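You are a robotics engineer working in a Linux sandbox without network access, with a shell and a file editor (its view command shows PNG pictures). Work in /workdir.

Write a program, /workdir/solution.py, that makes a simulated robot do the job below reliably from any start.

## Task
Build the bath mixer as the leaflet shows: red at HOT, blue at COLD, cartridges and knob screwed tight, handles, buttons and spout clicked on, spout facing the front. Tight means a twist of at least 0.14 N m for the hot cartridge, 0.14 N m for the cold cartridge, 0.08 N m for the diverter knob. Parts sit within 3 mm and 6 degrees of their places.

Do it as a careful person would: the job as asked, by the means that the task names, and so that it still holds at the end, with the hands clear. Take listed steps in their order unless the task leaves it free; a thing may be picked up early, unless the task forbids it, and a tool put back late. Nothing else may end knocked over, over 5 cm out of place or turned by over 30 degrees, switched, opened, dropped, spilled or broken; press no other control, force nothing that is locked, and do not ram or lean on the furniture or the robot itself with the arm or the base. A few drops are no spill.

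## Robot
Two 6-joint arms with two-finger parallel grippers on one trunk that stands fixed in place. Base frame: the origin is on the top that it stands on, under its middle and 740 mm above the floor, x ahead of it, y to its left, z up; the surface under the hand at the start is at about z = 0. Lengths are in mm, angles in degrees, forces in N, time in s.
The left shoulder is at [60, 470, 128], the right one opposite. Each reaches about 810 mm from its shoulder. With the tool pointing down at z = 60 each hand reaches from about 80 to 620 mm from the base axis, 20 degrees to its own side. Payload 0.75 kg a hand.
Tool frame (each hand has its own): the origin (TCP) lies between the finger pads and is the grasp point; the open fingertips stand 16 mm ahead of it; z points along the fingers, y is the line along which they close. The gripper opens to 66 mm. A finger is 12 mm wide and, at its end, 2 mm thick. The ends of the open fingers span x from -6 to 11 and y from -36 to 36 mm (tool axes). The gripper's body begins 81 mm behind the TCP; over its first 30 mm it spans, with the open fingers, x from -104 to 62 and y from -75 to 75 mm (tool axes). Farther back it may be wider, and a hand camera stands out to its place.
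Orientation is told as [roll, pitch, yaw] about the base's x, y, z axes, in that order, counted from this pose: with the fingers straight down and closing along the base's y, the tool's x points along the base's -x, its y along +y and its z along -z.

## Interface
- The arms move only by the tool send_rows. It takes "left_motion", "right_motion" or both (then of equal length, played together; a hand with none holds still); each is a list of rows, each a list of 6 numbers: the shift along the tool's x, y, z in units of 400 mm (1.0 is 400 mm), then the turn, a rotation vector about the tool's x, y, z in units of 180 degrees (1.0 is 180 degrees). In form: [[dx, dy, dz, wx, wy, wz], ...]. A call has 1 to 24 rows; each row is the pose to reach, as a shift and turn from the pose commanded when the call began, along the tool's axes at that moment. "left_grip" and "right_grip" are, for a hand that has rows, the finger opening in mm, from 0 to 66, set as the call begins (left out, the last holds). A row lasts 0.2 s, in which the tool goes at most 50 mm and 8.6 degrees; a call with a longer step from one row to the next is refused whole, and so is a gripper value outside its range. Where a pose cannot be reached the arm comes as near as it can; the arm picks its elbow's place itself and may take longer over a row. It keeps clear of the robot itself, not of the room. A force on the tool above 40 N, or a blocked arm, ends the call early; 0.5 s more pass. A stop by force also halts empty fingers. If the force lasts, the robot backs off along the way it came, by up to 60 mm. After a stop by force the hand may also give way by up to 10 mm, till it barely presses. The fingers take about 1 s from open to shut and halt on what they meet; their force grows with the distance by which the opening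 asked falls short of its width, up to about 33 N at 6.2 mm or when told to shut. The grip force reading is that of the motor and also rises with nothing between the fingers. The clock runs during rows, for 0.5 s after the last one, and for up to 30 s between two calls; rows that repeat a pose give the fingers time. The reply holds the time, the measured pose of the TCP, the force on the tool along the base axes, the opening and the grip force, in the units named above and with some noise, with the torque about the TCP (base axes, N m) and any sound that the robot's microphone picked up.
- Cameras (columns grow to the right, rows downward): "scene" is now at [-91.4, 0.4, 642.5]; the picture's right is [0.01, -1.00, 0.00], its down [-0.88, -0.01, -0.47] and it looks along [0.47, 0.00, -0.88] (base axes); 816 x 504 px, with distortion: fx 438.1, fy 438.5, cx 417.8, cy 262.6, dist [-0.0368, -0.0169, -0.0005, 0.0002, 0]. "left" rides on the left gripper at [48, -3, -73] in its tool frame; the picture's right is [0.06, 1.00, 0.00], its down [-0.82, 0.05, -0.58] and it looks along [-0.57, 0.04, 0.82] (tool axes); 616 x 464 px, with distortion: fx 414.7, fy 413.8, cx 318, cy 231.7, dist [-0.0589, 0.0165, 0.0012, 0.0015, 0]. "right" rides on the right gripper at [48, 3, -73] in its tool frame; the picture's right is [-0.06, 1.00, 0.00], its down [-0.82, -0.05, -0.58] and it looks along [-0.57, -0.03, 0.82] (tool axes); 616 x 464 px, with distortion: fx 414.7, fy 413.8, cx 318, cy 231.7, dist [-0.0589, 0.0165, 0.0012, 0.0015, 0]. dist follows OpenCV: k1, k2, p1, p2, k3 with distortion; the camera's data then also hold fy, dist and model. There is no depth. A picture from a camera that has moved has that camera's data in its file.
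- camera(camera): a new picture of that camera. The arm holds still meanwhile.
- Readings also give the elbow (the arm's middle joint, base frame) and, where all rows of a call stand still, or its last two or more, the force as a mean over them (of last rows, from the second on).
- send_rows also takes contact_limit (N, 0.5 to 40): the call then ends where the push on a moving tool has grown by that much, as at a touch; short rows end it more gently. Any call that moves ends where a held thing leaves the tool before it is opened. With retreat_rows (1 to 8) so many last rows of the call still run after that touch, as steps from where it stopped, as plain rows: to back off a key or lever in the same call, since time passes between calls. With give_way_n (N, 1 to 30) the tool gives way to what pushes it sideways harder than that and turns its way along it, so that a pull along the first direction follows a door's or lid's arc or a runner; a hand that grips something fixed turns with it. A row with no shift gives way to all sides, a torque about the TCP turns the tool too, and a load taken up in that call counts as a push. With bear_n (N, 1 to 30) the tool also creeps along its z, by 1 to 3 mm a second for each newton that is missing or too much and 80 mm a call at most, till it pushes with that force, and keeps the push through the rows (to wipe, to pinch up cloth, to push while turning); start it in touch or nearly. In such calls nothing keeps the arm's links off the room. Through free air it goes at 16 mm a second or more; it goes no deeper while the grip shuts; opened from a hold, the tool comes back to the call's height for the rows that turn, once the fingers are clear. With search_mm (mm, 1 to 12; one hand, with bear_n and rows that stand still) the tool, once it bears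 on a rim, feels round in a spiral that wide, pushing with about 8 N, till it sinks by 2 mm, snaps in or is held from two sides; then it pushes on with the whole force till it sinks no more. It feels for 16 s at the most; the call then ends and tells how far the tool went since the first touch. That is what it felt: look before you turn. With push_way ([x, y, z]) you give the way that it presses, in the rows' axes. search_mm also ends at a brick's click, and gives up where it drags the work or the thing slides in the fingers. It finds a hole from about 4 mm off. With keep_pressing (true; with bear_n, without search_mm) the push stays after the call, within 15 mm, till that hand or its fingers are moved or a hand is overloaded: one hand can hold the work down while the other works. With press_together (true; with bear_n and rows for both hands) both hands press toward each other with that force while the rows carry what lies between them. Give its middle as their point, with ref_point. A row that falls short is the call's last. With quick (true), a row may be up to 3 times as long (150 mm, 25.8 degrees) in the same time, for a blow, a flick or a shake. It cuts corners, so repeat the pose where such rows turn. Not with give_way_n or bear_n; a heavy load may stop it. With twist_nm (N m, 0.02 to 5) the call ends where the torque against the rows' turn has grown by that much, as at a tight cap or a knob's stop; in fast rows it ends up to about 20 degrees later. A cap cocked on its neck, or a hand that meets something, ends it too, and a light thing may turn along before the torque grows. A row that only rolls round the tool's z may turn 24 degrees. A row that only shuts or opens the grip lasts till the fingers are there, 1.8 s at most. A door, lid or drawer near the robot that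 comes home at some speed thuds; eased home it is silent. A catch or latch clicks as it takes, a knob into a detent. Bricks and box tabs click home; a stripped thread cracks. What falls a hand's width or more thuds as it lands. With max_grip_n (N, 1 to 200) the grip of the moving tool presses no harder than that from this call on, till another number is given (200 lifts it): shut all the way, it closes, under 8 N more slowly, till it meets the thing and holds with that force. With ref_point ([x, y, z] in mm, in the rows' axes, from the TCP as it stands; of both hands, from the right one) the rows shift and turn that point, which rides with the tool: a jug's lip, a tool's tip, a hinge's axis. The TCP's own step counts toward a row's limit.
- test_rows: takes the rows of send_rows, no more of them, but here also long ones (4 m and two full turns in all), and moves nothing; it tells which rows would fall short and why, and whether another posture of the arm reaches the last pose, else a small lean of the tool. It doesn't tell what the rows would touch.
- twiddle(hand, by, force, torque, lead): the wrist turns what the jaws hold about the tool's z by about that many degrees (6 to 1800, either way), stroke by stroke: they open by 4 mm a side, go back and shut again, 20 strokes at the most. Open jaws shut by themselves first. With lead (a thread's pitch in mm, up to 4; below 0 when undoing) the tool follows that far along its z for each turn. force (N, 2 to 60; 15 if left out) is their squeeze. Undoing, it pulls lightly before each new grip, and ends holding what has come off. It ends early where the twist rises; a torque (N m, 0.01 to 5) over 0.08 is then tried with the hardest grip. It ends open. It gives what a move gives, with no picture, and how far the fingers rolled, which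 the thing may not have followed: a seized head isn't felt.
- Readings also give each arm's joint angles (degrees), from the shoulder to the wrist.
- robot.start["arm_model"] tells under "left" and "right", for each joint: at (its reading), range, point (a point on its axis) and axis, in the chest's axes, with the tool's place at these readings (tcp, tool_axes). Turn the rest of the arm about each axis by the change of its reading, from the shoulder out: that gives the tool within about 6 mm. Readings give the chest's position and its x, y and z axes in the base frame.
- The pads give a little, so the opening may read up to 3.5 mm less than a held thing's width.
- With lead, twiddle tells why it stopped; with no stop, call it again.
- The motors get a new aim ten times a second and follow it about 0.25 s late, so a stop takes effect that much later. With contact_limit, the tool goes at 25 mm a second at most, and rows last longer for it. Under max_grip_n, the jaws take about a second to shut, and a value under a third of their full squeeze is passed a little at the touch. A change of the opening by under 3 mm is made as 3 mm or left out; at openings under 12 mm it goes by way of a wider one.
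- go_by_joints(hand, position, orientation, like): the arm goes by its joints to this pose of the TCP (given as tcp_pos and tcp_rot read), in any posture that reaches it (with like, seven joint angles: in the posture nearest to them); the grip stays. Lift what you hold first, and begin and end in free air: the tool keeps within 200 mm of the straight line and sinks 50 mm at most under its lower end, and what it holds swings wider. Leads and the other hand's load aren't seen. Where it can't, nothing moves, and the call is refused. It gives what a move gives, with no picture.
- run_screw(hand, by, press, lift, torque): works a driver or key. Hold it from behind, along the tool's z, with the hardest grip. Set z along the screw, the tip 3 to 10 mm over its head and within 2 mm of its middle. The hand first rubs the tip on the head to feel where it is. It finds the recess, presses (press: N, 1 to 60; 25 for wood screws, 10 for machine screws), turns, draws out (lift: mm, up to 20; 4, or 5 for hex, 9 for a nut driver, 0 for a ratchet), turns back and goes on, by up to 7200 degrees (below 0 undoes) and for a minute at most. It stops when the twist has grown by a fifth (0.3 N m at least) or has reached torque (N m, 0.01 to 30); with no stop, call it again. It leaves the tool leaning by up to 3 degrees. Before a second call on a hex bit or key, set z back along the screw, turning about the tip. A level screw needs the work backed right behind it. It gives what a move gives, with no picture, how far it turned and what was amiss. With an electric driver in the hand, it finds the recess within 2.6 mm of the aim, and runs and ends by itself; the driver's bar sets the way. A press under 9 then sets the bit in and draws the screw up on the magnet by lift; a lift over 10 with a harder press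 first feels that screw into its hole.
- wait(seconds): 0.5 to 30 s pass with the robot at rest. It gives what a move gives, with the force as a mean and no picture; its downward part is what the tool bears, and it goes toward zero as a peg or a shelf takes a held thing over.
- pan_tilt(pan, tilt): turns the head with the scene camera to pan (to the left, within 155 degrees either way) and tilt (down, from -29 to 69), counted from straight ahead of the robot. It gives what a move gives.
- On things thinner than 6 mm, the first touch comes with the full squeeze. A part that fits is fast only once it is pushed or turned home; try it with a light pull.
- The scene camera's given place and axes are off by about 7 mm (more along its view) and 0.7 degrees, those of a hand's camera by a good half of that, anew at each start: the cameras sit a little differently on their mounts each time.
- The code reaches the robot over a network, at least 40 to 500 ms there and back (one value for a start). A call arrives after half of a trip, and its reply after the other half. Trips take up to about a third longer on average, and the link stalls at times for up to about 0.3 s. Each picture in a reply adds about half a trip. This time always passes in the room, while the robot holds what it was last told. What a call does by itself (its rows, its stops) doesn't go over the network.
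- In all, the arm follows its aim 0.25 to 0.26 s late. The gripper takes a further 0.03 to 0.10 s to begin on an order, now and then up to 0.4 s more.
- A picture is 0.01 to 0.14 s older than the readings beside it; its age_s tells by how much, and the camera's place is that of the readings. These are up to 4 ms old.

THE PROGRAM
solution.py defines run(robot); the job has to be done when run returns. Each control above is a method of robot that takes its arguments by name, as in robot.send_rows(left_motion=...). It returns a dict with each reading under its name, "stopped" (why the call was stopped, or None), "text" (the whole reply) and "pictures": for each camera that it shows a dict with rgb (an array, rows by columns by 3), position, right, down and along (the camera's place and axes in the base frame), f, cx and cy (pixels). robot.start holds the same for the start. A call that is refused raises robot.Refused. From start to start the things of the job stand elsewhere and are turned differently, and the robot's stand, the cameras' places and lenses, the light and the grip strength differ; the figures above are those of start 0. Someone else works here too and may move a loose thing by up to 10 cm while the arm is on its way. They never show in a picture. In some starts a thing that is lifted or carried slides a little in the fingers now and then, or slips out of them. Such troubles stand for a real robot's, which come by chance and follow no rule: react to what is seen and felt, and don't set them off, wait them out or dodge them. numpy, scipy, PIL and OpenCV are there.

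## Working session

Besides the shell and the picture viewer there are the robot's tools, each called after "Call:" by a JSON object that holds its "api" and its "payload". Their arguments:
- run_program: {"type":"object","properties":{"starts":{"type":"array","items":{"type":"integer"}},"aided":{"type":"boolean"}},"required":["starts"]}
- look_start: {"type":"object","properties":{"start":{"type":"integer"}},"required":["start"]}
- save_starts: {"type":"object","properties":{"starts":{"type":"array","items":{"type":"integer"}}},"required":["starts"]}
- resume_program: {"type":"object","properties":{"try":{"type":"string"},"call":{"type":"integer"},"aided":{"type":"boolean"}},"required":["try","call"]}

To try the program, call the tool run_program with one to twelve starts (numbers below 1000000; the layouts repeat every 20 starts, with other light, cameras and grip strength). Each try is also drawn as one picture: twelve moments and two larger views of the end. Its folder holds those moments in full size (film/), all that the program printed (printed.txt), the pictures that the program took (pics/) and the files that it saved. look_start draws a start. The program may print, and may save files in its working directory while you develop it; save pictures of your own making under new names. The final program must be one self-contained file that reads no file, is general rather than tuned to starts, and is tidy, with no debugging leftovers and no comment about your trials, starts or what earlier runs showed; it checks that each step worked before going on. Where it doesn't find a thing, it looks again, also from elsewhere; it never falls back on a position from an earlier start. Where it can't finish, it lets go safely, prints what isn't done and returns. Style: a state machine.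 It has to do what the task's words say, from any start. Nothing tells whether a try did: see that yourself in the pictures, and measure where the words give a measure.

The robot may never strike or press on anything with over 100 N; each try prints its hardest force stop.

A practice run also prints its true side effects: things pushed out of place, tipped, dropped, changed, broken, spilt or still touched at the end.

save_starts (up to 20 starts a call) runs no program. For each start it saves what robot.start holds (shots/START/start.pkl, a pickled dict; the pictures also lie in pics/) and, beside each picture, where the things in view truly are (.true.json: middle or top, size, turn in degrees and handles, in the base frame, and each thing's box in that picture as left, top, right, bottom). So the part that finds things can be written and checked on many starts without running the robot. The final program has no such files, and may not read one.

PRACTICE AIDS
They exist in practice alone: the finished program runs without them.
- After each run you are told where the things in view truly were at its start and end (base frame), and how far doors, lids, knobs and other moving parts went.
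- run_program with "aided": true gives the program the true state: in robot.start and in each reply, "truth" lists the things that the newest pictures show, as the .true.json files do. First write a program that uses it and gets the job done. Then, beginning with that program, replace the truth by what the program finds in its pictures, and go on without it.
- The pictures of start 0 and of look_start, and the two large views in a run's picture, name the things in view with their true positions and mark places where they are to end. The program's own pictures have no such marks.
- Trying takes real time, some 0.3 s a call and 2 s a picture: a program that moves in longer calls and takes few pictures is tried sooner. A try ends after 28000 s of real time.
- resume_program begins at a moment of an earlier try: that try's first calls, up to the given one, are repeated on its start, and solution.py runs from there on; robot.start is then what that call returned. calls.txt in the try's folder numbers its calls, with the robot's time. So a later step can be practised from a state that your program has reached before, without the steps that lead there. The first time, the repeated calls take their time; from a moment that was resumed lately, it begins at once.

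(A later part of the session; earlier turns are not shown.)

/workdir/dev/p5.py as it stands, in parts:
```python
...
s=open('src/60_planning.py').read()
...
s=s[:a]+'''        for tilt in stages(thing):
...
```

```bash
cd /workdir; sed -n 2050,2390p solution.py
```

```text
    def survey(self):
        for view in self.head_views():
            self.table.note_leaflet(view)
            return State.CALIBRATE
        raise Trouble("the mixer body is not in sight", State.SURVEY)

    def calibrate(self):
        body = self.table.body
        for arm in self.arms:
            arm.sightings, arm.errors = [], 0 * ERRORS
            out = (body.p - arm.chain.shoulder) * [1, 1, 0]
            radius = min(norm(out) - 70, 460)
            for back, height, turn, doubt in ((0, 200, 0, 7), (120, 170, 15, 3)):
                place = arm.chain.shoulder * [1, 1, 0] + unit(out) * (radius - back) + height * Z
                self.travel(arm, Pose(place, rotation((heading(out) + turn + wrap(17 * self.troubles, 60)) * Z) @ DOWN))
                fit = fit_body(arm.look(), self.table.assembly_outline, body, doubt + min(self.troubles, 3))
                if fit.support < 0.5 or arm.mount_support < 0.65:
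                    raise Trouble("the hand camera does not find the body or the fingers", State.SURVEY)
                arm.calibrate(fit, body)
        self.table.place_robot(self.arms)
        return State.SEARCH

    def search(self):
        if not all(arm.sightings for arm in self.arms):
            return State.SURVEY
        for count, view in enumerate(self.head_views()):
            if count == 0:
                self.table.note_leaflet(view)
            self.table.confirm(view)
            self.table.survey(view, thorough=count >= 2)
            enough = self.held is not None or self.placed or self.candidates()
            if enough and (count >= 2 or not any(self.table.missing(shape) for shape in STOCK)):
                break
        self.feel_held()
        return State.CHOOSE if self.held is not None or self.placed or self.candidates() else State.SCOUT

    def scout(self):
        for arm in self.arms:
            out = heading(self.table.body.p - arm.chain.shoulder)
            inward = -np.sign(arm.chain.shoulder[1])
            arm.open(OPEN)
            for turn, radius in ((0, 440), (22, 330), (-22, 440), (-48, 340), (0, 220)):
                bearing = rotation((out + turn * inward) * Z)
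                self.travel(arm, Pose(arm.chain.shoulder * [1, 1, 0] + bearing @ [radius, 0, 210], bearing @ DOWN))
                self.table.survey(arm.look(), [self.step.shape])
                if self.candidates():
                    return State.CHOOSE
        self.table.forget_all()
        self.troubles += 3
        raise Trouble("the part is not in sight", State.SEARCH)

    def choose(self):
        step = self.step
        if step is None or self.troubles > MOST_TROUBLES:
            return State.FINISH
        if self.placed:
            return State.CHECK
        if self.held is not None:
            self.plan_for_held()
            return State.CARRY
        if not self.candidates():
            return State.SEARCH
        self.plan_for(self.candidates()[0])
        self.onlookers = set()
        return State.APPROACH

    def plan_for(self, thing):
        while plan := self.planner.mounting(self.step, thing) or self.planner.dragging(thing):
            tool = thing.pose @ plan.grip
            if plan.arm.clears_body(tool) and plan.arm.clears_body(backed_off(plan.arm, thing, tool)):
                self.plan = plan
                return
        self.forget(thing)
        raise Trouble("no hand can take the part", State.SEARCH)

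    def plan_for_held(self, wanted=True):
        arm, thing, step, grip = self.arm, self.thing, self.step, self.held.inv()
        wanted = wanted and step.takes(thing) and not thing.fallen
        plan = self.planner.fitting(arm, thing, grip, step) if wanted else None
        if plan is None and not thing.fallen:
            plan = self.planner.relay(arm, thing, grip, 0, self.planner.finishes(step, thing, False))
        for tilt in stages(thing):
            plan = plan or self.planner.relay(arm, thing, grip, tilt)
        if plan is None:
            raise Trouble("no place for the part in the hand", State.SEARCH)
        self.plan = plan

    def forget(self, thing):
        self.table.drop(thing)
        self.table.refuted.append(thing)

    def approach(self):
        arm, thing = self.arm, self.thing
        self.travel(arm, overlook(arm, thing, self.plan.grip))
        arm.open(opening(thing.shape))
        view = arm.look()
        if not self.table.update(view, thing, 22):
            self.table.drop(thing)
            self.table.survey(view, [thing.shape])
            self.table.refuted.append(thing)
            raise Trouble("the part is not as it was seen",
                          State.SEARCH if self.table.missing(thing.shape) else State.CHOOSE)
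        if thing not in self.candidates()[:1]:
            self.troubles += 1
            return State.CHOOSE
        self.onlookers.add(arm)
        self.plan_for(thing)
        return State.APPROACH if self.arm not in self.onlookers else State.DRAG if self.plan.gap else State.GRASP

    def drag(self):
        arm, thing, plan = self.arm, self.thing, self.plan
        way = plan.target.p - thing.pose.p
        self.come_over()
        arm.open(plan.gap)
        if self.descend(thing, plan.grip) < 5:
            arm.shut(DRAG_GRIP)
            arm.move(arm.tool.shifted(way + 2 * Z), 6)
            arm.open(plan.gap)
            thing.pose = thing.pose.shifted(way)
        arm.move(backed_off(arm, thing, arm.tool), 12)
        raise Trouble("the part had to be drawn clear", State.CHOOSE)

    def grasp(self):
        arm, thing, grip = self.arm, self.thing, self.plan.grip
        self.come_over()
        if thing not in self.candidates():
            raise Trouble("the part has the other colour", State.CHOOSE)
        lift = self.planner.lift(thing)
        self.take(thing, grip)
        arm.move(arm.tool.shifted(lift * Z), 12)
        view = self.sight_held(-0.05)
        if thing.shape is SPOUT:
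            # If it falls back, the jaws shut on its pipe again and feel nothing amiss.
            left, held = (refine(view, SPOUT.outline, pose, 1.5, 1, reaches=(4, 3, 2)).support
                          for pose in (thing.pose, arm.tool @ self.held))
            if left > max(held + 0.1, 0.3):
                self.let_go(thing.pose)
                raise Trouble("the part did not come along", State.CHOOSE)
        return State.CARRY

    def carry(self):
        if self.has_slid() or self.plan.step is self.step and not self.step.takes(self.thing):
            self.plan_for_held(wanted=not self.step.twist)
        arm, plan = self.arm, self.plan
        step = plan.step
        height = step.over - step.rest + HOVER if step else self.planner.lift(Thing(self.thing.shape, plan.target)) + 7
        self.travel(arm, aloft(arm, plan.target.shifted(height * Z) @ self.held.inv(), 0))
        return State.NEST if step is NESTING else State.INSERT if step else State.SET_DOWN

    def set_down(self):
        target = self.plan.target
        self.sight_held()
        self.lower(target.shifted(-1.5 * Z) @ self.held.inv(), 1.5)
        foot = (self.arm.tool @ self.held).p * [1, 1, 0]
        self.leave(Pose(foot + target.p * Z, target.R) if target.tilt > 20 else Pose.upright(foot, target.yaw))
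        return State.CHOOSE

    def nest(self):
        arm, block = self.arm, self.table.all_of(SPOUT_BLOCK)[0]
        depth, yaw = NESTING.entry - NESTING.rest, self.plan.target.yaw - block.pose.yaw
        self.uncover(block.pose(corners(24, 15, NESTING.entry) + SPOUT_NEST.p * [1, 1, 0]))
        if not self.table.update(self.sight_held(), block, 22, 0.3):
            self.table.drop(block)
            raise Trouble("the block is not where it was", State.SEARCH)
        target = block.pose @ Pose.upright([*NESTING.at, NESTING.rest], yaw)
        tool = target @ self.held.inv()
        above = tool.shifted((depth + HOVER) * Z)
        self.hover(tool, above)
        self.probe(tool, depth)
        self.sight_held()
        spout = arm.tool @ self.held
        if norm(spout.p - target.p) > 10 or spout.tilt > 8:
            self.misses += 1
            arm.relax()
            arm.move(above, 10)
            raise Trouble("the spout does not go into its block", State.NEST)
        self.misses = 0
        self.leave(target.shifted((NESTING.home - NESTING.rest) * Z))
        return State.CHOOSE

    def insert(self):
        arm, step = self.arm, self.plan.step
        depth = step.entry - step.rest
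        probing = step.shape is SPOUT
        for _ in range(3):
            tool = self.sight_target()
            above = tool.shifted((step.over + HOVER - step.rest) * Z)
            if norm((above.p - arm.tool.p)[:2]) < 4 and norm(rotation_vector(above.R @ arm.tool.R.T)) < 3:
                break
            self.hover(tool, above)
        if probing:
            self.probe(tool, depth)
        else:
            self.lower(tool, depth)
        for last in (probing, True):
            # A black seat cannot be measured in its dark bore, and the fingertips may meet the port before it is down.
            tool = self.sight_target(1 if step.shape is SEAT else 0.1)
            short = min(arm.height(tool), arm.tool(FINGER)[:, 2].min() - PORT_TOP)
            if short < 2.6 or self.clicked() or last and short < depth - 8:
                break
            if last:
                self.misses += 1
                arm.relax()
                arm.move(arm.tool.shifted(self.clearance() * Z), 10)
                if self.misses % (len(PROBES) if probing else 3):
                    raise Trouble(f"the part stopped {short:.0f} mm short", State.INSERT)
                self.plan_for_held(wanted=False)
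                raise Trouble("the part does not go in, and is set down for a fresh look", State.CARRY)
            arm.seek(tool)
        self.seat = self.plan.target.p[2] - (step.rest - step.home)
        self.plan.grip = seated(step.shape, self.plan.grip.R)
        return State.SCREW if step.twist else State.PRESS if step.clicks else State.RELEASE

    def screw(self):
        """Runs the part down its thread in long strokes, to a little short of its seat."""
        arm, step = self.arm, self.step
        self.frictions = []
        if self.has_slid():
            self.regrip(RUN_GRIP)
        arm.relax(1, 2)
        arm.shut(RUN_GRIP)
        while (left := (self.plan.target.p[2] - self.seat) / step.pitch * 360 - 30) > 5:
            free = self.turn(min(left, 140 - arm.aim[5]), twist_nm=0.12)
            if not free:
                break
            self.frictions.append(arm.twist)
            if arm.aim[5] > 139:
                self.regrip(RUN_GRIP)
        return State.TIGHTEN

    def tighten(self):
        """Turns on in small steps till the twist, less the wrist's own friction, has twice been what is wanted."""
        arm, step = self.arm, self.step
        wanted = step.twist + float(np.clip(np.median(self.frictions or [0.05]), 0.02, 0.08))
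        self.regrip(TIGHT_GRIP)
        gap, twists = arm.gap, [0.0]
        while len(twists) < 160 and not self.fast:
            if arm.aim[5] > 160 or abs(arm.gap - gap) > 1.5:
                self.regrip(TIGHT_GRIP)
                gap = arm.gap
            self.turn(5 if twists[-1] < 0.6 * wanted else 2.5 if twists[-1] < wanted else 1)
            twists.append(arm.twist)
            self.fast = twists[-1] > wanted and twists[-2] > wanted - 0.03
        return State.RELEASE

    def press(self):
        self.press_down()
        return State.RELEASE

    def push(self):
        arm, thing = self.arm, self.thing
        gap, height = thing.shape.crown
        arm.open(gap)
        self.lower(thing.pose.shifted((height - thing.shape.tips) * Z) @ self.plan.grip, 0)
        self.press_down()
        arm.relax()
        arm.move(arm.tool.shifted(6 * Z), 6)
        return State.RELEASE

    def release(self):
        self.let_go(self.plan.target)
        self.placed = True
        return State.CHECK

    def check(self):
        arm, step, thing, shape = self.arm, self.step, self.thing, self.step.shape
        body, home, seen = self.inspect()
        self.placed = False
        if step.clicks:
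            self.fast = self.fast and self.clicked()
        if seen is None and self.fast:
            seen = Thing(shape, home)
        if seen is None:
            self.table.drop(thing)
            self.table.note_spill()
            raise Trouble("the part is not on the body", State.SEARCH)
        thing.pose = self.plan.target = seen.pose
        thing.moves += 1
        aside, high = norm((seen.pose.p - home.p)[:2]), seen.pose.p[2] - home.p[2]
        askew = abs(wrap(seen.pose.yaw - body.yaw, shape.period)) if step.clicks and shape.period else 0
        if aside > 2.6 or askew > 5.5 or high > max(step.entry - step.home - 2, 3):
            raise Trouble(f"the part is {aside:.0f} mm aside, {high:.0f} mm high, {askew:.0f} degrees askew",
                          State.CHOOSE)
        if step.twist and (high > 3 or not self.fast):
            self.take(thing, self.plan.grip)
            self.seat = home.p[2] + 2
            raise Trouble("the part is not screwed home", State.SCREW)
        if not self.fast and (step.clicks or high > 2.6):
            raise Trouble("the part is not pressed home", State.PUSH if shape.crown else State.CHOOSE)
        self.table.drop(thing)
        self.table.mounted[step] = Thing(shape, Pose.upright([*step.at, step.home], seen.pose.yaw - body.yaw))
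        self.troubles = self.misses = 0
        print(f"{step.name}: mounted")
        return State.CHOOSE

    def finish(self):
        if self.held is not None:
            self.arm.move(self.arm.tool.shifted(self.planner.lift(self.thing) * Z), 10)
            self.plan = Plan(self.arm, self.thing, self.held.inv(), self.thing.pose, 0)     # back where it was
            return State.CARRY
        for arm in self.arms:
            self.park(arm)
        return State.END


def sight_on_body(view, step, home, screens):
    """The part of a step where it has been let go, at its home or above it; None if it is not there."""
    if step.shape is SEAT:
        return sight_seat(view, home, home.shifted((PORT_TOP - step.home) * Z), screens)
    rises, period = np.arange(0, step.entry - step.home + 3, 3), step.shape.period
    reach, shift = (6, (4, 4, 1)) if step.shape is COLLAR else (2, (0.7, 0.7, 4))
    turns = wrap(np.arange(0, period, 10), period) if step.twist else np.arange(-9, 10, 1.5) if period else [0]
    guesses = [home @ Pose.upright(rise * Z, turn) for rise in rises for turn in turns]
    seen = fit_thing(view, step.shape, guesses, reach, screens, shift, keep=5)
    return seen if seen.support > 0.4 and seen.score > 0.12 else None


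def sight_seat(view, home, top, screens):
    """A valve seat at its home, standing on the top of its port or cocked in the port's mouth, or None."""
    # At home it is too deep to be seen well, but it blackens the bore and leaves its far edge in sight.
    facing = Pose.upright(top.p, heading(top.p - view.eye) - 72)
    edge = refine(view, lambda eye: circle(10.5, -1.5)[:16], facing, 0.4, 0.1, reaches=(3, 2)).support
    if edge > 0.6 and np.sum(1 - view.match("black", top(corners(12, 7, -2)))) < 1.5:
        return Thing(SEAT, home)
    tipped = [top @ Pose(R=rotation(tip)) @ Pose(-SEAT.middle) for tip in corners(8, 28, 0)]
    cocked = max(fit_thing(view, SEAT, [guess], 3, screens, 1.5, (8, 8, 1), level=False).support for guess in tipped)
    standing = fit_thing(view, SEAT, [top], 14, screens, (4, 4, 1), keep=5)
    if standing.support > max(cocked, 0.6):
        return standing
    return Thing(SEAT, top.shifted(-5 * Z)) if cocked > 0.65 or edge < 0.4 else None


def run(robot):
    Job(robot).run()
```

```bash
cd /workdir; ls runs/065_start351/ runs/065_start351/film; head -c 1200 runs/065_start351/calls.txt; grep -c -i "crack\|thud" runs/065_*/calls.txt
cat > dev/t97.py <<'E'
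import sys,glob,numpy as np,cv2
tiles=[]
for d in sorted(glob.glob('/workdir/runs/%s_*'%sys.argv[1])):
    fs=sorted(f for f in glob.glob(d+'/pics/*.png') if 'scene' not in f)
    fs.sort(key=lambda f:int(f.split('/')[-1].split('_')[0]))
    im=cv2.resize(cv2.imread(fs[-1]),(462,348),interpolation=cv2.INTER_AREA)
    cv2.putText(im,d.split('start')[-1],(5,20),0,0.7,(0,255,255),2)
    tiles.append(im)
while len(tiles)%4: tiles.append(0*tiles[0])
cv2.imwrite('/workdir/pics/ends_%s.png'%sys.argv[1],np.vstack([np.hstack(tiles[i:i+4]) for i in range(0,len(tiles),4)]))
E
python3 dev/t97.py 065
```

```text
runs/065_start351/:
calls.txt
film
film.png
pics
printed.txt
solution.py

runs/065_start351/film:
00_0s.png
01_39s.png
02_95s.png
03_144s.png
04_238s.png
05_333s.png
06_512s.png
07_711s.png
08_878s.png
09_1029s.png
10_1267s.png
11_1450s.png
1 5.8 s send_rows
2 8.7 s send_rows
3 14.2 s send_rows
4 17.1 s send_rows
5 18.3 s pan_tilt
6 18.5 s camera
7 25.1 s send_rows
8 28.9 s send_rows
9 29.0 s camera
10 32.8 s send_rows
11 33.0 s camera
12 38.8 s send_rows
13 42.5 s send_rows
14 48.0 s send_rows
15 50.5 s send_rows
16 50.6 s camera
17 54.1 s send_rows
18 54.2 s camera
19 60.1 s send_rows
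20 62.7 s send_rows
21 63.9 s pan_tilt
22 64.0 s camera
23 76.5 s test_rows
24 76.7 s test_rows
25 82.2 s send_rows
26 83.0 s send_rows
27 84.3 s send_rows
28 84.5 s camera
29 88.8 s test_rows
30 89.0 s test_rows
31 90.0 s send_rows
32 91.7 s send_rows
33 93.2 s send_rows
34 93.4 s camera
35 94.9 s send_rows
36 96.0 s send_rows
37 97.1 s send_rows
38 98.2 s send_rows
39 99.2 s send_rows
40 100.5 s send_rows
41 101.8 s send_rows
42 102.8 s send_rows
43 103.0 s camera
44 105.2 s send_rows
45 110.1 s send_rows
46 111.1 s send_rows
47 111.3 s camera
48 112.9 s send_rows
49 113.9 s send_rows
50 115.0 s send_rows
51 116.1 s send_rows
52 117.7 s send_rows
53 119.0 s send_rows
54 119.2 s camera
55 120.5 s send_rows
56 122.4 s send_rows
57 123.7 s send_rows
58 123.9 s camera
59 134.8 s send_rows
60 138.3 s send_rows
61 143.8 s send_rows
62 147.runs/065_start351/calls.txt:0
runs/065_start352/calls.txt:0
runs/065_start353/calls.txt:0
runs/065_start354/calls.txt:0
runs/065_start355/calls.txt:0
runs/065_start356/calls.txt:0
runs/065_start357/calls.txt:0
runs/065_start358/calls.txt:0
runs/065_start359/calls.txt:0
runs/065_start366/calls.txt:0
runs/065_start367/calls.txt:0
runs/065_start368/calls.txt:0
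```

Call:
{"api": "run_program", "payload": {"starts": [360,361,362,363,364,365,369,370,371,376,378,387]}}

```text
start 360: the program ran to its end; ended at 1426 s after 761 calls; force stops 0; side effects: none; picture: runs/066_start360/film.png
truly, at the start (base frame, mm): valve seat middle [215.0, 263.0, 6.0], turned 162.0 degrees; valve shroud middle [194.0, 44.0, 14.0], turned 112.0 degrees; valve seat middle [307.0, 92.0, 6.0], turned -126.0 degrees; valve shroud middle [171.0, -77.0, 14.0], turned 25.0 degrees; spout collar middle [205.0, -167.0, 6.0], turned 15.0 degrees; hot cartridge middle [308.0, 306.0, 35.0], turned -97.0 degrees; hot cross handle middle [128.0, 258.0, 14.0], turned -54.0 degrees; hot index button middle [295.0, 202.0, 20.0], turned -97.0 degrees; cold cartridge middle [301.0, 252.0, 35.0], turned -97.0 degrees; cold cross handle middle [175.0, 145.0, 14.0], turned -108.0 degrees; cold index button middle [289.0, 158.0, 20.0], turned -97.0 degrees; bath spout middle [325.0, -335.0, 62.0], turned -108.0 degrees; diverter knob middle [219.0, -390.0, 15.0], turned -146.0 degrees; cartridge block middle [298.0, 232.0, 9.0], turned -97.0 degrees; bath mixer body middle [320.0, -100.0, 42.0], turned -90.0 degrees; spout block middle [327.0, -336.0, 36.0], turned -108.0 degrees
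truly, at the end (base frame, mm): valve shroud middle [307.0, -9.0, 92.0], turned -27.0 degrees; valve shroud middle [309.0, -191.0, 92.0], turned 26.0 degrees; spout collar middle [307.0, -99.0, 84.0], turned -105.0 degrees; hot cross handle middle [308.0, -10.0, 122.0], turned -1.0 degrees; hot index button middle [308.0, -10.0, 137.0], turned -115.0 degrees; cold cross handle middle [308.0, -190.0, 122.0], turned 180.0 degrees; cold index button middle [308.0, -190.0, 137.0], turned -118.0 degrees; bath spout middle [266.0, -100.0, 123.0], turned -90.0 degrees; diverter knob middle [363.0, -100.0, 85.0], turned 30.0 degrees; spout block middle [325.0, -337.0, 36.0], turned -109.0 degrees
hot valve seat: mounted
cold valve seat: mounted
hot cartridge: mounted
cold cartridge: mounted
hot shroud: mounted
cold shroud: mounted
diverter knob: mounted
hot handle: mounted
cold handle: mounted
hot button: mounted
cold button: mounted
collar: mounted
spout: mounted
The mixer is built.

start 361: the program ran to its end; ended at 1637 s after 879 calls; force stops 0; side effects: none; picture: runs/066_start361/film.png
truly, at the start (base frame, mm): valve seat middle [469.0, 150.0, 6.0], turned 105.0 degrees; valve shroud middle [526.0, 240.0, 14.0], turned -83.0 degrees; valve seat middle [264.0, 302.0, 6.0], turned -25.0 degrees; valve shroud middle [213.0, 92.0, 14.0], turned -138.0 degrees; spout collar middle [220.0, -194.0, 6.0], turned 45.0 degrees; hot cartridge middle [399.0, 348.0, 35.0], turned -89.0 degrees; hot cross handle middle [134.0, 287.0, 14.0], turned -127.0 degrees; hot index button middle [401.0, 243.0, 20.0], turned -89.0 degrees; cold cartridge middle [400.0, 293.0, 35.0], turned -89.0 degrees; cold cross handle middle [252.0, 203.0, 14.0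], turned -86.0 degrees; cold index button middle [402.0, 198.0, 20.0], turned -89.0 degrees; bath spout middle [400.0, -443.0, 13.0], turned 38.0 degrees; diverter knob middle [105.0, -347.0, 15.0], turned -180.0 degrees; bath mixer body middle [370.0, -50.0, 42.0], turned -90.0 degrees; cartridge block middle [400.0, 273.0, 9.0], turned -89.0 degrees; spout block middle [428.0, -320.0, 36.0], turned -90.0 degrees
truly, at the end (base frame, mm): valve shroud middle [359.0, 40.0, 92.0], turned -123.0 degrees; valve shroud middle [358.0, -140.0, 92.0], turned -159.0 degrees; spout collar middle [358.0, -49.0, 84.0], turned 45.0 degrees; hot cross handle middle [358.0, 40.0, 122.0], turned -92.0 degrees; hot index button middle [358.0, 40.0, 137.0], turned -129.0 degrees; cold cross handle middle [358.0, -140.0, 122.0], turned -180.0 degrees; cold index button middle [358.0, -140.0, 137.0], turned -128.0 degrees; bath spout middle [316.0, -50.0, 123.0], turned -90.0 degrees; diverter knob middle [413.0, -50.0, 85.0], turned -102.0 degrees
hot valve seat: mounted
cold valve seat: mounted
hot cartridge: mounted
cold cartridge: mounted
hot shroud: mounted
cold shroud: mounted
diverter knob: mounted
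hot handle: mounted
cold handle: mounted
hot button: mounted
cold button: mounted
collar: mounted
spout: mounted
The mixer is built.

start 362: the program ran to its end; ended at 1269 s after 785 calls; force stops 0; side effects: none; picture: runs/066_start362/film.png
truly, at the start (base frame, mm): valve seat middle [124.0, 332.0, 6.0], turned -25.0 degrees; valve shroud middle [289.0, 281.0, 14.0], turned -143.0 degrees; valve seat middle [374.0, 395.0, 6.0], turned 118.0 degrees; valve shroud middle [520.0, 197.0, 14.0], turned -69.0 degrees; spout collar middle [228.0, -285.0, 6.0], turned 66.0 degrees; hot cartridge middle [406.0, 298.0, 35.0], turned -80.0 degrees; hot cross handle middle [270.0, 364.0, 14.0], turned 23.0 degrees; hot index button middle [424.0, 195.0, 20.0], turned -80.0 degrees; cold cartridge middle [416.0, 244.0, 35.0], turned -80.0 degrees; cold cross handle middle [145.0, 209.0, 14.0], turned 94.0 degrees; cold index button middle [432.0, 151.0, 20.0], turned -80.0 degrees; bath spout middle [352.0, -316.0, 62.0], turned -118.0 degrees; diverter knob middle [145.0, -319.0, 15.0], turned -131.0 degrees; bath mixer body middle [370.0, -50.0, 42.0], turned -90.0 degrees; cartridge block middle [419.0, 224.0, 9.0], turned -80.0 degrees; spout block middle [354.0, -317.0, 36.0], turned -118.0 degrees
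truly, at the end (base frame, mm): valve shroud middle [357.0, 41.0, 92.0], turned -164.0 degrees; valve shroud middle [357.0, -140.0, 92.0], turned -110.0 degrees; spout collar middle [358.0, -51.0, 84.0], turned -15.0 degrees; hot cross handle middle [358.0, 40.0, 122.0], turned 0.0 degrees; hot index button middle [358.0, 40.0, 137.0], turned -119.0 degrees; cold cross handle middle [358.0, -140.0, 122.0], turned 1.0 degrees; cold index button middle [358.0, -140.0, 137.0], turned -122.0 degrees; bath spout middle [316.0, -50.0, 123.0], turned -89.0 degrees; diverter knob middle [413.0, -50.0, 85.0], turned -21.0 degrees; spout block middle [354.0, -317.0, 36.0], turned -118.0 degrees
hot valve seat: mounted
cold valve seat: mounted
hot cartridge: mounted
cold cartridge: mounted
hot shroud: mounted
cold shroud: mounted
diverter knob: mounted
hot handle: mounted
cold handle: mounted
hot button: mounted
cold button: mounted
collar: mounted
spout: mounted
The mixer is built.

start 363: the program ran to its end; ended at 4760 s after 1294 calls; force stops 0; side effects: none; picture: runs/066_start363/film.png
truly, at the start (base frame, mm): valve seat middle [279.0, 541.0, 6.0], turned -140.0 degrees; valve shroud middle [563.0, 231.0, 14.0], turned -9.0 degrees; valve seat middle [139.0, -9.0, 6.0], turned 147.0 degrees; valve shroud middle [234.0, 350.0, 14.0], turned 127.0 degrees; spout collar middle [185.0, -162.0, 6.0], turned 178.0 degrees; hot cartridge middle [397.0, 417.0, 35.0], turned -91.0 degrees; hot cross handle middle [303.0, 245.0, 14.0], turned -79.0 degrees; hot index button middle [395.0, 312.0, 20.0], turned -91.0 degrees; cold cartridge middle [396.0, 362.0, 35.0], turned -91.0 degrees; cold cross handle middle [104.0, 180.0, 14.0],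 turned -84.0 degrees; cold index button middle [394.0, 267.0, 20.0], turned -91.0 degrees; bath spout middle [331.0, -281.0, 62.0], turned -79.0 degrees; diverter knob middle [85.0, -318.0, 15.0], turned 81.0 degrees; spout block middle [333.0, -280.0, 36.0], turned -79.0 degrees; cartridge block middle [395.0, 342.0, 9.0], turned -91.0 degrees; mixer leaflet middle [545.0, -91.0, 133.0], turned -84.0 degrees
truly, at the end (base frame, mm): valve shroud middle [307.0, -91.0, 92.0], turned -70.0 degrees; valve shroud middle [307.0, 91.0, 92.0], turned 89.0 degrees; spout collar middle [309.0, -1.0, 84.0], turned 179.0 degrees; hot cross handle middle [308.0, 90.0, 122.0], turned -91.0 degrees; hot index button middle [308.0, 90.0, 137.0], turned -131.0 degrees; cold cross handle middle [308.0, -90.0, 122.0], turned -179.0 degrees; cold index button middle [308.0, -90.0, 137.0], turned -166.0 degrees; bath spout middle [322.0, -278.0, 71.0], turned -80.0 degrees; diverter knob middle [363.0, 0.0, 85.0], turned 176.0 degrees
hot valve seat: mounted
cold valve seat: mounted
hot cartridge: mounted
cold cartridge: mounted
hot shroud: mounted
cold shroud: mounted
diverter knob: mounted
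hot handle: mounted
cold handle: mounted
hot button: mounted
cold button: mounted
collar: the part is 3 mm aside, 1 mm high, 0 degrees askew
collar: mounted
collar: it has left its place
collar: the spout does not go into its block
collar: mounted
spout: no grip: the hand was 1 mm off, the jaws 29 mm apart
spout: the part is not under the hand
spout: no grip: the hand was 1 mm off, the jaws 29 mm apart
spout: the part is not under the hand
spout: the part is not in sight
spout: the part is not in sight
spout: the part is not in sight
spout: the part is not in sight
spout: no grip: the hand was 0 mm off, the jaws 29 mm apart
spout: the part is not under the hand
spout: the part is not as it was seen
spout: the part is not as it was seen
spout: the part is not in sight
spout: the part is not under the hand
spout: the part is not under the hand
spout: the part is not in sight
spout: the part is not in sight
spout: the part is not in sight
Not done: spout

start 364: the program ran to its end; ended at 1470 s after 804 calls; force stops 0; side effects: none; picture: runs/066_start364/film.png
truly, at the start (base frame, mm): valve seat middle [447.0, 425.0, 6.0], turned -85.0 degrees; valve shroud middle [212.0, 1.0, 14.0], turned 176.0 degrees; valve seat middle [537.0, 38.0, 6.0], turned 73.0 degrees; valve shroud middle [513.0, 139.0, 14.0], turned -95.0 degrees; spout collar middle [251.0, -297.0, 6.0], turned 80.0 degrees; hot cartridge middle [428.0, 342.0, 35.0], turned -91.0 degrees; hot cross handle middle [149.0, 175.0, 14.0], turned -76.0 degrees; hot index button middle [425.0, 237.0, 20.0], turned -91.0 degrees; cold cartridge middle [427.0, 287.0, 35.0], turned -91.0 degrees; cold cross handle middle [341.0, 193.0, 14.0], turned -77.0 degrees; cold index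 button middle [424.0, 192.0, 20.0], turned -91.0 degrees; bath spout middle [431.0, -335.0, 62.0], turned -77.0 degrees; diverter knob middle [346.0, -450.0, 15.0], turned 1.0 degrees; bath mixer body middle [370.0, -50.0, 42.0], turned -90.0 degrees; cartridge block middle [426.0, 267.0, 9.0], turned -91.0 degrees; spout block middle [433.0, -334.0, 36.0], turned -77.0 degrees
truly, at the end (base frame, mm): valve shroud middle [358.0, -141.0, 92.0], turned 177.0 degrees; valve shroud middle [357.0, 40.0, 92.0], turned -115.0 degrees; spout collar middle [357.0, -49.0, 84.0], turned 83.0 degrees; hot cross handle middle [358.0, 40.0, 122.0], turned -91.0 degrees; hot index button middle [358.0, 40.0, 137.0], turned -131.0 degrees; cold cross handle middle [358.0, -140.0, 122.0], turned -178.0 degrees; cold index button middle [358.0, -140.0, 137.0], turned -130.0 degrees; bath spout middle [316.0, -50.0, 123.0], turned -90.0 degrees; diverter knob middle [413.0, -50.0, 85.0], turned 161.0 degrees
hot valve seat: mounted
cold valve seat: mounted
hot cartridge: mounted
cold cartridge: mounted
hot shroud: mounted
cold shroud: mounted
diverter knob: mounted
hot handle: mounted
cold handle: mounted
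hot button: mounted
cold button: mounted
collar: the part is not under the hand
collar: the part is not as it was seen
collar: mounted
spout: the part stopped 18 mm short
spout: the part stopped 20 mm short
spout: mounted
The mixer is built.

start 365: the program ran to its end; ended at 1240 s after 774 calls; force stops 0; side effects: none; picture: runs/066_start365/film.png
truly, at the start (base frame, mm): valve seat middle [216.0, 538.0, 6.0], turned -104.0 degrees; valve shroud middle [462.0, 153.0, 14.0], turned -114.0 degrees; valve seat middle [170.0, 149.0, 6.0], turned -88.0 degrees; valve shroud middle [107.0, 94.0, 14.0], turned -59.0 degrees; spout collar middle [313.0, -304.0, 6.0], turned 62.0 degrees; hot cartridge middle [371.0, 486.0, 35.0], turned -91.0 degrees; hot cross handle middle [288.0, 329.0, 14.0], turned -83.0 degrees; hot index button middle [368.0, 381.0, 20.0], turned -91.0 degrees; cold cartridge middle [369.0, 431.0, 35.0], turned -91.0 degrees; cold cross handle middle [76.0, 228.0, 14.0], turned -110.0 degrees; cold index button middle [367.0, 336.0, 20.0], turned -91.0 degrees; bath spout middle [448.0, -222.0, 13.0], turned 94.0 degrees; diverter knob middle [164.0, -221.0, 15.0], turned 95.0 degrees; cartridge block middle [369.0, 411.0, 9.0], turned -91.0 degrees; spout block middle [403.0, -172.0, 36.0], turned -69.0 degrees; bath mixer body middle [320.0, 50.0, 42.0], turned -90.0 degrees
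truly, at the end (base frame, mm): valve shroud middle [309.0, 140.0, 92.0], turned -154.0 degrees; valve shroud middle [309.0, -39.0, 92.0], turned -79.0 degrees; spout collar middle [308.0, 51.0, 84.0], turned 82.0 degrees; hot cross handle middle [308.0, 140.0, 122.0], turned -90.0 degrees; hot index button middle [308.0, 140.0, 137.0], turned -151.0 degrees; cold cross handle middle [307.0, -40.0, 122.0], turned -180.0 degrees; cold index button middle [307.0, -40.0, 137.0], turned -151.0 degrees; bath spout middle [266.0, 50.0, 123.0], turned -90.0 degrees; diverter knob middle [363.0, 50.0, 85.0], turned 113.0 degrees; cartridge block middle [368.0, 411.0, 9.0], turned -91.0 degrees
hot valve seat: mounted
cold valve seat: mounted
hot cartridge: mounted
cold cartridge: mounted
hot shroud: mounted
cold shroud: mounted
diverter knob: mounted
hot handle: mounted
cold handle: mounted
hot button: mounted
cold button: mounted
collar: mounted
spout: mounted
The mixer is built.

start 369: the program ran to its end; ended at 1358 s after 799 calls; force stops 0; side effects: none; picture: runs/066_start369/film.png
truly, at the start (base frame, mm): valve seat middle [297.0, 255.0, 6.0], turned 154.0 degrees; valve shroud middle [500.0, 35.0, 14.0], turned 21.0 degrees; valve seat middle [378.0, 218.0, 6.0], turned 51.0 degrees; valve shroud middle [228.0, -88.0, 14.0], turned -27.0 degrees; spout collar middle [498.0, -34.0, 6.0], turned -61.0 degrees; hot cartridge middle [473.0, 309.0, 35.0], turned -78.0 degrees; hot cross handle middle [237.0, 376.0, 14.0], turned 46.0 degrees; hot index button middle [495.0, 206.0, 20.0], turned -78.0 degrees; cold cartridge middle [485.0, 255.0, 35.0], turned -78.0 degrees; cold cross handle middle [223.0, 241.0, 14.0], turned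 48.0 degrees; cold index button middle [504.0, 162.0, 20.0], turned -78.0 degrees; bath spout middle [439.0, -331.0, 62.0], turned -88.0 degrees; diverter knob middle [116.0, -287.0, 15.0], turned 55.0 degrees; bath mixer body middle [370.0, -50.0, 42.0], turned -90.0 degrees; cartridge block middle [489.0, 236.0, 9.0], turned -78.0 degrees; spout block middle [441.0, -331.0, 36.0], turned -88.0 degrees
truly, at the end (base frame, mm): valve shroud middle [357.0, 39.0, 92.0], turned 1.0 degrees; valve shroud middle [358.0, -140.0, 92.0], turned -27.0 degrees; spout collar middle [357.0, -50.0, 84.0], turned -60.0 degrees; hot cross handle middle [358.0, 40.0, 122.0], turned 2.0 degrees; hot index button middle [358.0, 40.0, 137.0], turned -115.0 degrees; cold cross handle middle [358.0, -140.0, 122.0], turned 1.0 degrees; cold index button middle [358.0, -140.0, 137.0], turned -116.0 degrees; bath spout middle [316.0, -50.0, 123.0], turned -90.0 degrees; diverter knob middle [413.0, -50.0, 85.0], turned 143.0 degrees
hot valve seat: mounted
cold valve seat: mounted
hot cartridge: mounted
cold cartridge: mounted
hot shroud: no grip: the hand was 5 mm off, the jaws 62 mm apart
hot shroud: mounted
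cold shroud: mounted
diverter knob: mounted
hot handle: mounted
cold handle: mounted
hot button: mounted
cold button: mounted
collar: mounted
spout: mounted
The mixer is built.

start 370: the program ran to its end; ended at 1601 s after 895 calls; force stops 0; side effects: none; picture: runs/066_start370/film.png
truly, at the start (base frame, mm): valve seat middle [297.0, 469.0, 6.0], turned 129.0 degrees; valve shroud middle [170.0, 33.0, 14.0], turned -132.0 degrees; valve seat middle [261.0, 389.0, 6.0], turned 58.0 degrees; valve shroud middle [499.0, 13.0, 14.0], turned 67.0 degrees; spout collar middle [195.0, -80.0, 6.0], turned -96.0 degrees; hot cartridge middle [509.0, 414.0, 35.0], turned -116.0 degrees; hot cross handle middle [168.0, 261.0, 14.0], turned -128.0 degrees; hot index button middle [462.0, 320.0, 20.0], turned -116.0 degrees; cold cartridge middle [484.0, 365.0, 35.0], turned -116.0 degrees; cold cross handle middle [348.0, 296.0, 14.0], turned -63.0 degrees; cold index button middle [442.0, 279.0, 20.0], turned -116.0 degrees; bath spout middle [419.0, -311.0, 62.0], turned -119.0 degrees; diverter knob middle [155.0, -161.0, 15.0], turned 72.0 degrees; spout block middle [420.0, -312.0, 36.0], turned -119.0 degrees; cartridge block middle [475.0, 347.0, 9.0], turned -116.0 degrees; bath mixer body middle [370.0, 0.0, 42.0], turned -90.0 degrees
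truly, at the end (base frame, mm): valve shroud middle [358.0, 90.0, 92.0], turned -131.0 degrees; valve shroud middle [357.0, -91.0, 92.0], turned 22.0 degrees; spout collar middle [357.0, 0.0, 84.0], turned -73.0 degrees; hot cross handle middle [358.0, 90.0, 122.0], turned -91.0 degrees; hot index button middle [358.0, 90.0, 137.0], turned -176.0 degrees; cold cross handle middle [358.0, -90.0, 122.0], turned -178.0 degrees; cold index button middle [358.0, -90.0, 137.0], turned -176.0 degrees; bath spout middle [316.0, -1.0, 123.0], turned -89.0 degrees; diverter knob middle [413.0, 0.0, 85.0], turned 92.0 degrees
hot valve seat: mounted
cold valve seat: mounted
hot cartridge: mounted
cold cartridge: mounted
hot shroud: mounted
cold shroud: no grip: the hand was 13 mm off, the jaws 62 mm apart
cold shroud: mounted
diverter knob: the place is out of reach in this grip
diverter knob: the part stopped 15 mm short
diverter knob: mounted
hot handle: mounted
cold handle: mounted
hot button: mounted
cold button: mounted
collar: mounted
spout: mounted
The mixer is built.

start 371: the program ran to its end; ended at 1363 s after 827 calls; force stops 0; side effects: none; picture: runs/066_start371/film.png
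truly, at the start (base frame, mm): valve seat middle [381.0, 367.0, 6.0], turned -34.0 degrees; valve shroud middle [275.0, 249.0, 14.0], turned -118.0 degrees; valve seat middle [190.0, -87.0, 6.0], turned 152.0 degrees; valve shroud middle [515.0, -68.0, 14.0], turned -165.0 degrees; spout collar middle [196.0, -142.0, 6.0], turned 118.0 degrees; hot cartridge middle [420.0, 265.0, 35.0], turned -60.0 degrees; hot cross handle middle [197.0, 240.0, 14.0], turned 96.0 degrees; hot index button middle [472.0, 174.0, 20.0], turned -60.0 degrees; cold cartridge middle [447.0, 217.0, 35.0], turned -60.0 degrees; cold cross handle middle [315.0, 134.0, 14.0], turned -94.0 degrees; cold index button middle [495.0, 135.0, 20.0], turned -60.0 degrees; bath spout middle [480.0, -428.0, 62.0], turned -90.0 degrees; diverter knob middle [364.0, -429.0, 15.0], turned -71.0 degrees; bath mixer body middle [370.0, -150.0, 42.0], turned -90.0 degrees; cartridge block middle [457.0, 200.0, 9.0], turned -60.0 degrees; spout block middle [482.0, -428.0, 36.0], turned -90.0 degrees
truly, at the end (base frame, mm): valve shroud middle [358.0, -61.0, 92.0], turned 62.0 degrees; valve shroud middle [359.0, -240.0, 92.0], turned -145.0 degrees; spout collar middle [359.0, -150.0, 84.0], turned 98.0 degrees; hot cross handle middle [358.0, -60.0, 122.0], turned -89.0 degrees; hot index button middle [358.0, -60.0, 137.0], turned 120.0 degrees; cold cross handle middle [358.0, -240.0, 122.0], turned -179.0 degrees; cold index button middle [358.0, -240.0, 137.0], turned -118.0 degrees; bath spout middle [316.0, -150.0, 123.0], turned -90.0 degrees; diverter knob middle [413.0, -150.0, 85.0], turned 59.0 degrees; spout block middle [482.0, -428.0, 36.0], turned -90.0 degrees
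hot valve seat: mounted
cold valve seat: mounted
hot cartridge: mounted
cold cartridge: mounted
hot shroud: mounted
cold shroud: mounted
diverter knob: mounted
hot handle: mounted
cold handle: mounted
hot button: mounted
cold button: mounted
collar: mounted
spout: mounted
The mixer is built.

start 376: the program ran to its end; ended at 1246 s after 780 calls; force stops 0; side effects: none; picture: runs/066_start376/film.png
truly, at the start (base frame, mm): valve seat middle [260.0, 210.0, 6.0], turned -69.0 degrees; valve shroud middle [391.0, 429.0, 14.0], turned 127.0 degrees; valve seat middle [493.0, 5.0, 6.0], turned 166.0 degrees; valve shroud middle [195.0, -27.0, 14.0], turned 178.0 degrees; spout collar middle [126.0, -222.0, 6.0], turned 45.0 degrees; hot cartridge middle [349.0, 322.0, 35.0], turned -53.0 degrees; hot cross handle middle [158.0, 269.0, 14.0], turned -124.0 degrees; hot index button middle [412.0, 238.0, 20.0], turned -53.0 degrees; cold cartridge middle [382.0, 278.0, 35.0], turned -53.0 degrees; cold cross handle middle [200.0, 65.0, 14.0], turned -59.0 degrees; cold index button middle [440.0, 202.0, 20.0], turned -53.0 degrees; bath spout middle [455.0, -330.0, 62.0], turned -79.0 degrees; diverter knob middle [285.0, -412.0, 15.0], turned 48.0 degrees; cartridge block middle [394.0, 262.0, 9.0], turned -53.0 degrees; bath mixer body middle [370.0, -100.0, 42.0], turned -90.0 degrees; spout block middle [456.0, -329.0, 36.0], turned -79.0 degrees
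truly, at the end (base frame, mm): valve shroud middle [358.0, -10.0, 92.0], turned 70.0 degrees; valve shroud middle [358.0, -190.0, 92.0], turned 179.0 degrees; spout collar middle [358.0, -101.0, 84.0], turned 25.0 degrees; hot cross handle middle [358.0, -10.0, 122.0], turned 91.0 degrees; hot index button middle [358.0, -10.0, 137.0], turned -92.0 degrees; cold cross handle middle [358.0, -190.0, 122.0], turned -91.0 degrees; cold index button middle [358.0, -190.0, 137.0], turned -93.0 degrees; bath spout middle [316.0, -101.0, 123.0], turned -88.0 degrees; diverter knob middle [413.0, -100.0, 85.0], turned -147.0 degrees
hot valve seat: mounted
cold valve seat: mounted
hot cartridge: mounted
cold cartridge: mounted
hot shroud: mounted
cold shroud: the part slipped out of the hand
cold shroud: mounted
diverter knob: mounted
hot handle: mounted
cold handle: mounted
hot button: mounted
cold button: mounted
collar: mounted
spout: mounted
The mixer is built.

start 378: the program ran to its end; ended at 1499 s after 799 calls; force stops 0; side effects: none; picture: runs/066_start378/film.png
truly, at the start (base frame, mm): valve seat middle [461.0, 228.0, 6.0], turned 56.0 degrees; valve shroud middle [307.0, 471.0, 14.0], turned 117.0 degrees; valve seat middle [190.0, 284.0, 6.0], turned 122.0 degrees; valve shroud middle [518.0, 456.0, 14.0], turned -142.0 degrees; spout collar middle [214.0, -54.0, 6.0], turned 121.0 degrees; hot cartridge middle [342.0, 379.0, 35.0], turned -74.0 degrees; hot cross handle middle [202.0, 356.0, 14.0], turned -107.0 degrees; hot index button middle [370.0, 278.0, 20.0], turned -74.0 degrees; cold cartridge middle [357.0, 326.0, 35.0], turned -74.0 degrees; cold cross handle middle [123.0, 192.0, 14.0], turned -117.0 degrees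; cold index button middle [382.0, 234.0, 20.0], turned -74.0 degrees; bath spout middle [386.0, -285.0, 62.0], turned -123.0 degrees; diverter knob middle [145.0, -342.0, 15.0], turned -128.0 degrees; spout block middle [388.0, -286.0, 36.0], turned -123.0 degrees; cartridge block middle [362.0, 307.0, 9.0], turned -74.0 degrees
truly, at the end (base frame, mm): valve shroud middle [357.0, 89.0, 92.0], turned 57.0 degrees; valve shroud middle [357.0, -89.0, 92.0], turned 156.0 degrees; spout collar middle [358.0, 0.0, 84.0], turned 102.0 degrees; hot cross handle middle [358.0, 90.0, 122.0], turned -91.0 degrees; hot index button middle [358.0, 90.0, 137.0], turned -114.0 degrees; cold cross handle middle [358.0, -90.0, 122.0], turned -180.0 degrees; cold index button middle [358.0, -90.0, 137.0], turned -114.0 degrees; bath spout middle [316.0, -1.0, 123.0], turned -90.0 degrees; diverter knob middle [413.0, 0.0, 85.0], turned 20.0 degrees
hot valve seat: mounted
cold valve seat: mounted
hot cartridge: mounted
cold cartridge: mounted
hot shroud: mounted
cold shroud: mounted
diverter knob: mounted
hot handle: mounted
cold handle: mounted
hot button: mounted
cold button: mounted
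collar: mounted
spout: mounted
The mixer is built.

start 387: the program ran to its end; ended at 1338 s after 802 calls; force stops 0; side effects: none; picture: runs/066_start387/film.png
truly, at the start (base frame, mm): valve seat middle [552.0, 124.0, 6.0], turned -89.0 degrees; valve shroud middle [309.0, 417.0, 14.0], turned 33.0 degrees; valve seat middle [527.0, 36.0, 6.0], turned -171.0 degrees; valve shroud middle [200.0, -248.0, 14.0], turned -23.0 degrees; spout collar middle [229.0, -28.0, 6.0], turned -65.0 degrees; hot cartridge middle [409.0, 269.0, 35.0], turned -92.0 degrees; hot cross handle middle [304.0, 229.0, 14.0], turned -81.0 degrees; hot index button middle [405.0, 164.0, 20.0], turned -92.0 degrees; cold cartridge middle [407.0, 214.0, 35.0], turned -92.0 degrees; cold cross handle middle [141.0, 64.0, 14.0], turned 108.0 degrees; cold index button middle [403.0, 119.0, 20.0], turned -92.0 degrees; bath spout middle [458.0, -449.0, 13.0], turned 48.0 degrees; diverter knob middle [331.0, -316.0, 15.0], turned -154.0 degrees; cartridge block middle [406.0, 194.0, 9.0], turned -92.0 degrees; bath mixer body middle [370.0, -100.0, 42.0], turned -90.0 degrees; spout block middle [458.0, -376.0, 36.0], turned -122.0 degrees
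truly, at the end (base frame, mm): valve shroud middle [357.0, -9.0, 92.0], turned -8.0 degrees; valve shroud middle [357.0, -190.0, 92.0], turned -23.0 degrees; spout collar middle [358.0, -100.0, 84.0], turned -86.0 degrees; hot cross handle middle [358.0, -10.0, 122.0], turned 90.0 degrees; hot index button middle [358.0, -10.0, 137.0], turned -109.0 degrees; cold cross handle middle [358.0, -190.0, 122.0], turned 91.0 degrees; cold index button middle [358.0, -190.0, 137.0], turned -133.0 degrees; bath spout middle [316.0, -100.0, 123.0], turned -89.0 degrees; diverter knob middle [413.0, -100.0, 85.0], turned -21.0 degrees
hot valve seat: mounted
cold valve seat: mounted
hot cartridge: mounted
cold cartridge: mounted
hot shroud: mounted
cold shroud: mounted
diverter knob: mounted
hot handle: mounted
cold handle: mounted
hot button: mounted
cold button: mounted
collar: mounted
spout: mounted
The mixer is built.
```

```bash
cd /workdir; cmp solution.py dev/final_065.py && echo same; ls runs/066_start363/pics | grep png | awk -F_ '{print $1"_"$2}' | sort -n | tail -n 260 | tr '\n' ' ' | sed 's/.png//g' | cut -c1-3000; echo; cat dev/t51.py; cat dev/e61.py
```

```text
same
132_left 140_left 201_left 206_left 208_left 216_left 220_left 241_right 243_right 254_right 258_right 268_right 315_right 325_left 329_left 336_left 341_left 353_left 357_left 363_left 365_left 373_left 378_left 399_right 401_right 412_right 417_right 430_right 434_right 442_right 446_right 452_right 455_right 460_right 545_right 552_left 554_left 561_left 565_left 573_left 577_left 586_left 592_left 596_left 602_left 606_left 629_right 631_right 639_right 644_right 654_right 662_right 669_left 671_left 680_left 684_left 692_left 696_left 701_left 703_left 709_left 714_left 733_right 735_right 743_right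 747_right 753_right 758_right 763_right 765_right 773_right 777_right 786_right 790_right 793_right 795_right 805_right 807_right 819_right 824_right 829_right 831_right 837_right 841_right 845_right 847_right 852_right 855_right 857_right 877_right 886_right 888_right 896_right 898_right 908_right 912_right 917_right 919_right 931_right 933_right 936_right 938_right 950_right 952_right 958_scene 960_scene 962_scene 964_scene 966_scene 968_scene 970_scene 974_left 976_left 978_left 980_left 982_left 989_right 991_right 993_right 995_right 997_right 1001_scene 1003_scene 1005_scene 1007_scene 1009_scene 1011_scene 1013_scene 1017_left 1019_left 1021_left 1023_left 1025_left 1032_right 1034_right 1036_right 1038_right 1040_right 1044_scene 1046_scene 1048_scene 1050_scene 1052_scene 1054_scene 1056_scene 1060_left 1062_left 1064_left 1066_left 1068_left 1074_right 1077_right 1079_right 1081_right 1083_right 1087_scene 1089_scene 1091_scene 1093_scene 1095_scene 1097_scene 1099_scene 1103_left 1105_left 1107_left 1109_left 1111_left 1117_right 1119_right 1121_right 1124_right 1126_right 1130_scene 1132_scene 1134_scene 1136_scene 1138_scene 1140_scene 1142_scene 1147_right 1149_right 1160_right 1162_right 1165_right 1169_right 1173_scene 1175_scene 1177_scene 1179_scene 1181_scene 1183_scene 1185_scene 1189_left 1191_left 1193_left 1195_left 1197_left 1203_right 1205_right 1207_right 1209_right 1211_right 1215_scene 1217_scene 1219_scene 1224_right 1226_right 1229_right 1231_right 1236_scene 1238_scene 1240_scene 1242_scene 1244_scene 1246_scene 1248_scene 1252_left 1254_left 1256_left 1258_left 1260_left 1266_right 1268_right 1270_right 1272_right 1274_right 1278_scene 1280_scene 1282_scene 1284_scene 1286_scene 1288_scene 1290_scene 1294_left 1296_left 1298_left 1300_left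 1302_left 1308_right 1310_right 1312_right 1314_right 1316_right 1320_scene 1322_scene 1324_scene 1326_scene 1328_scene 1330_scene 1332_scene 1336_left 1338_left 1340_left 1342_left 1344_left 1350_right 1352_right 1354_right 1356_right 1358_right 

"""raw hand pictures, brightened"""
from hv import *
run,L,n0=open_run(sys.argv[1]); ks=[int(k) for k in sys.argv[2].split(',')]; z=float(sys.argv[3]); c=[int(v) for v in sys.argv[4].split(',')]; ims=[]
for k in ks:
    im=list(L[k-n0][2]['pictures'].values())[0]['rgb']; im=((im/255.)**.6*255).astype(np.uint8)[c[1]:c[3],c[0]:c[2]]
    ims.append(cv2.resize(im,None,fx=z,fy=z,interpolation=cv2.INTER_CUBIC))
montage(ims,ks,int(sys.argv[5]) if len(sys.argv)>5 else 3,'/workdir/pics/a.png',1)
import lib
def run(robot):
    load=lib.dev_load
    def patched(path,r):
        job,state=load(path,r)
        for arm in job.arms:
            arm.note(r.start); arm.aim=arm.command(arm.q)
        return job,state
    lib.dev_load=patched
    lib.MOST_TROUBLES=5
    dev_run(robot,'/workdir/runs/061_start327/ck/57_CHECK.ck',1)
```

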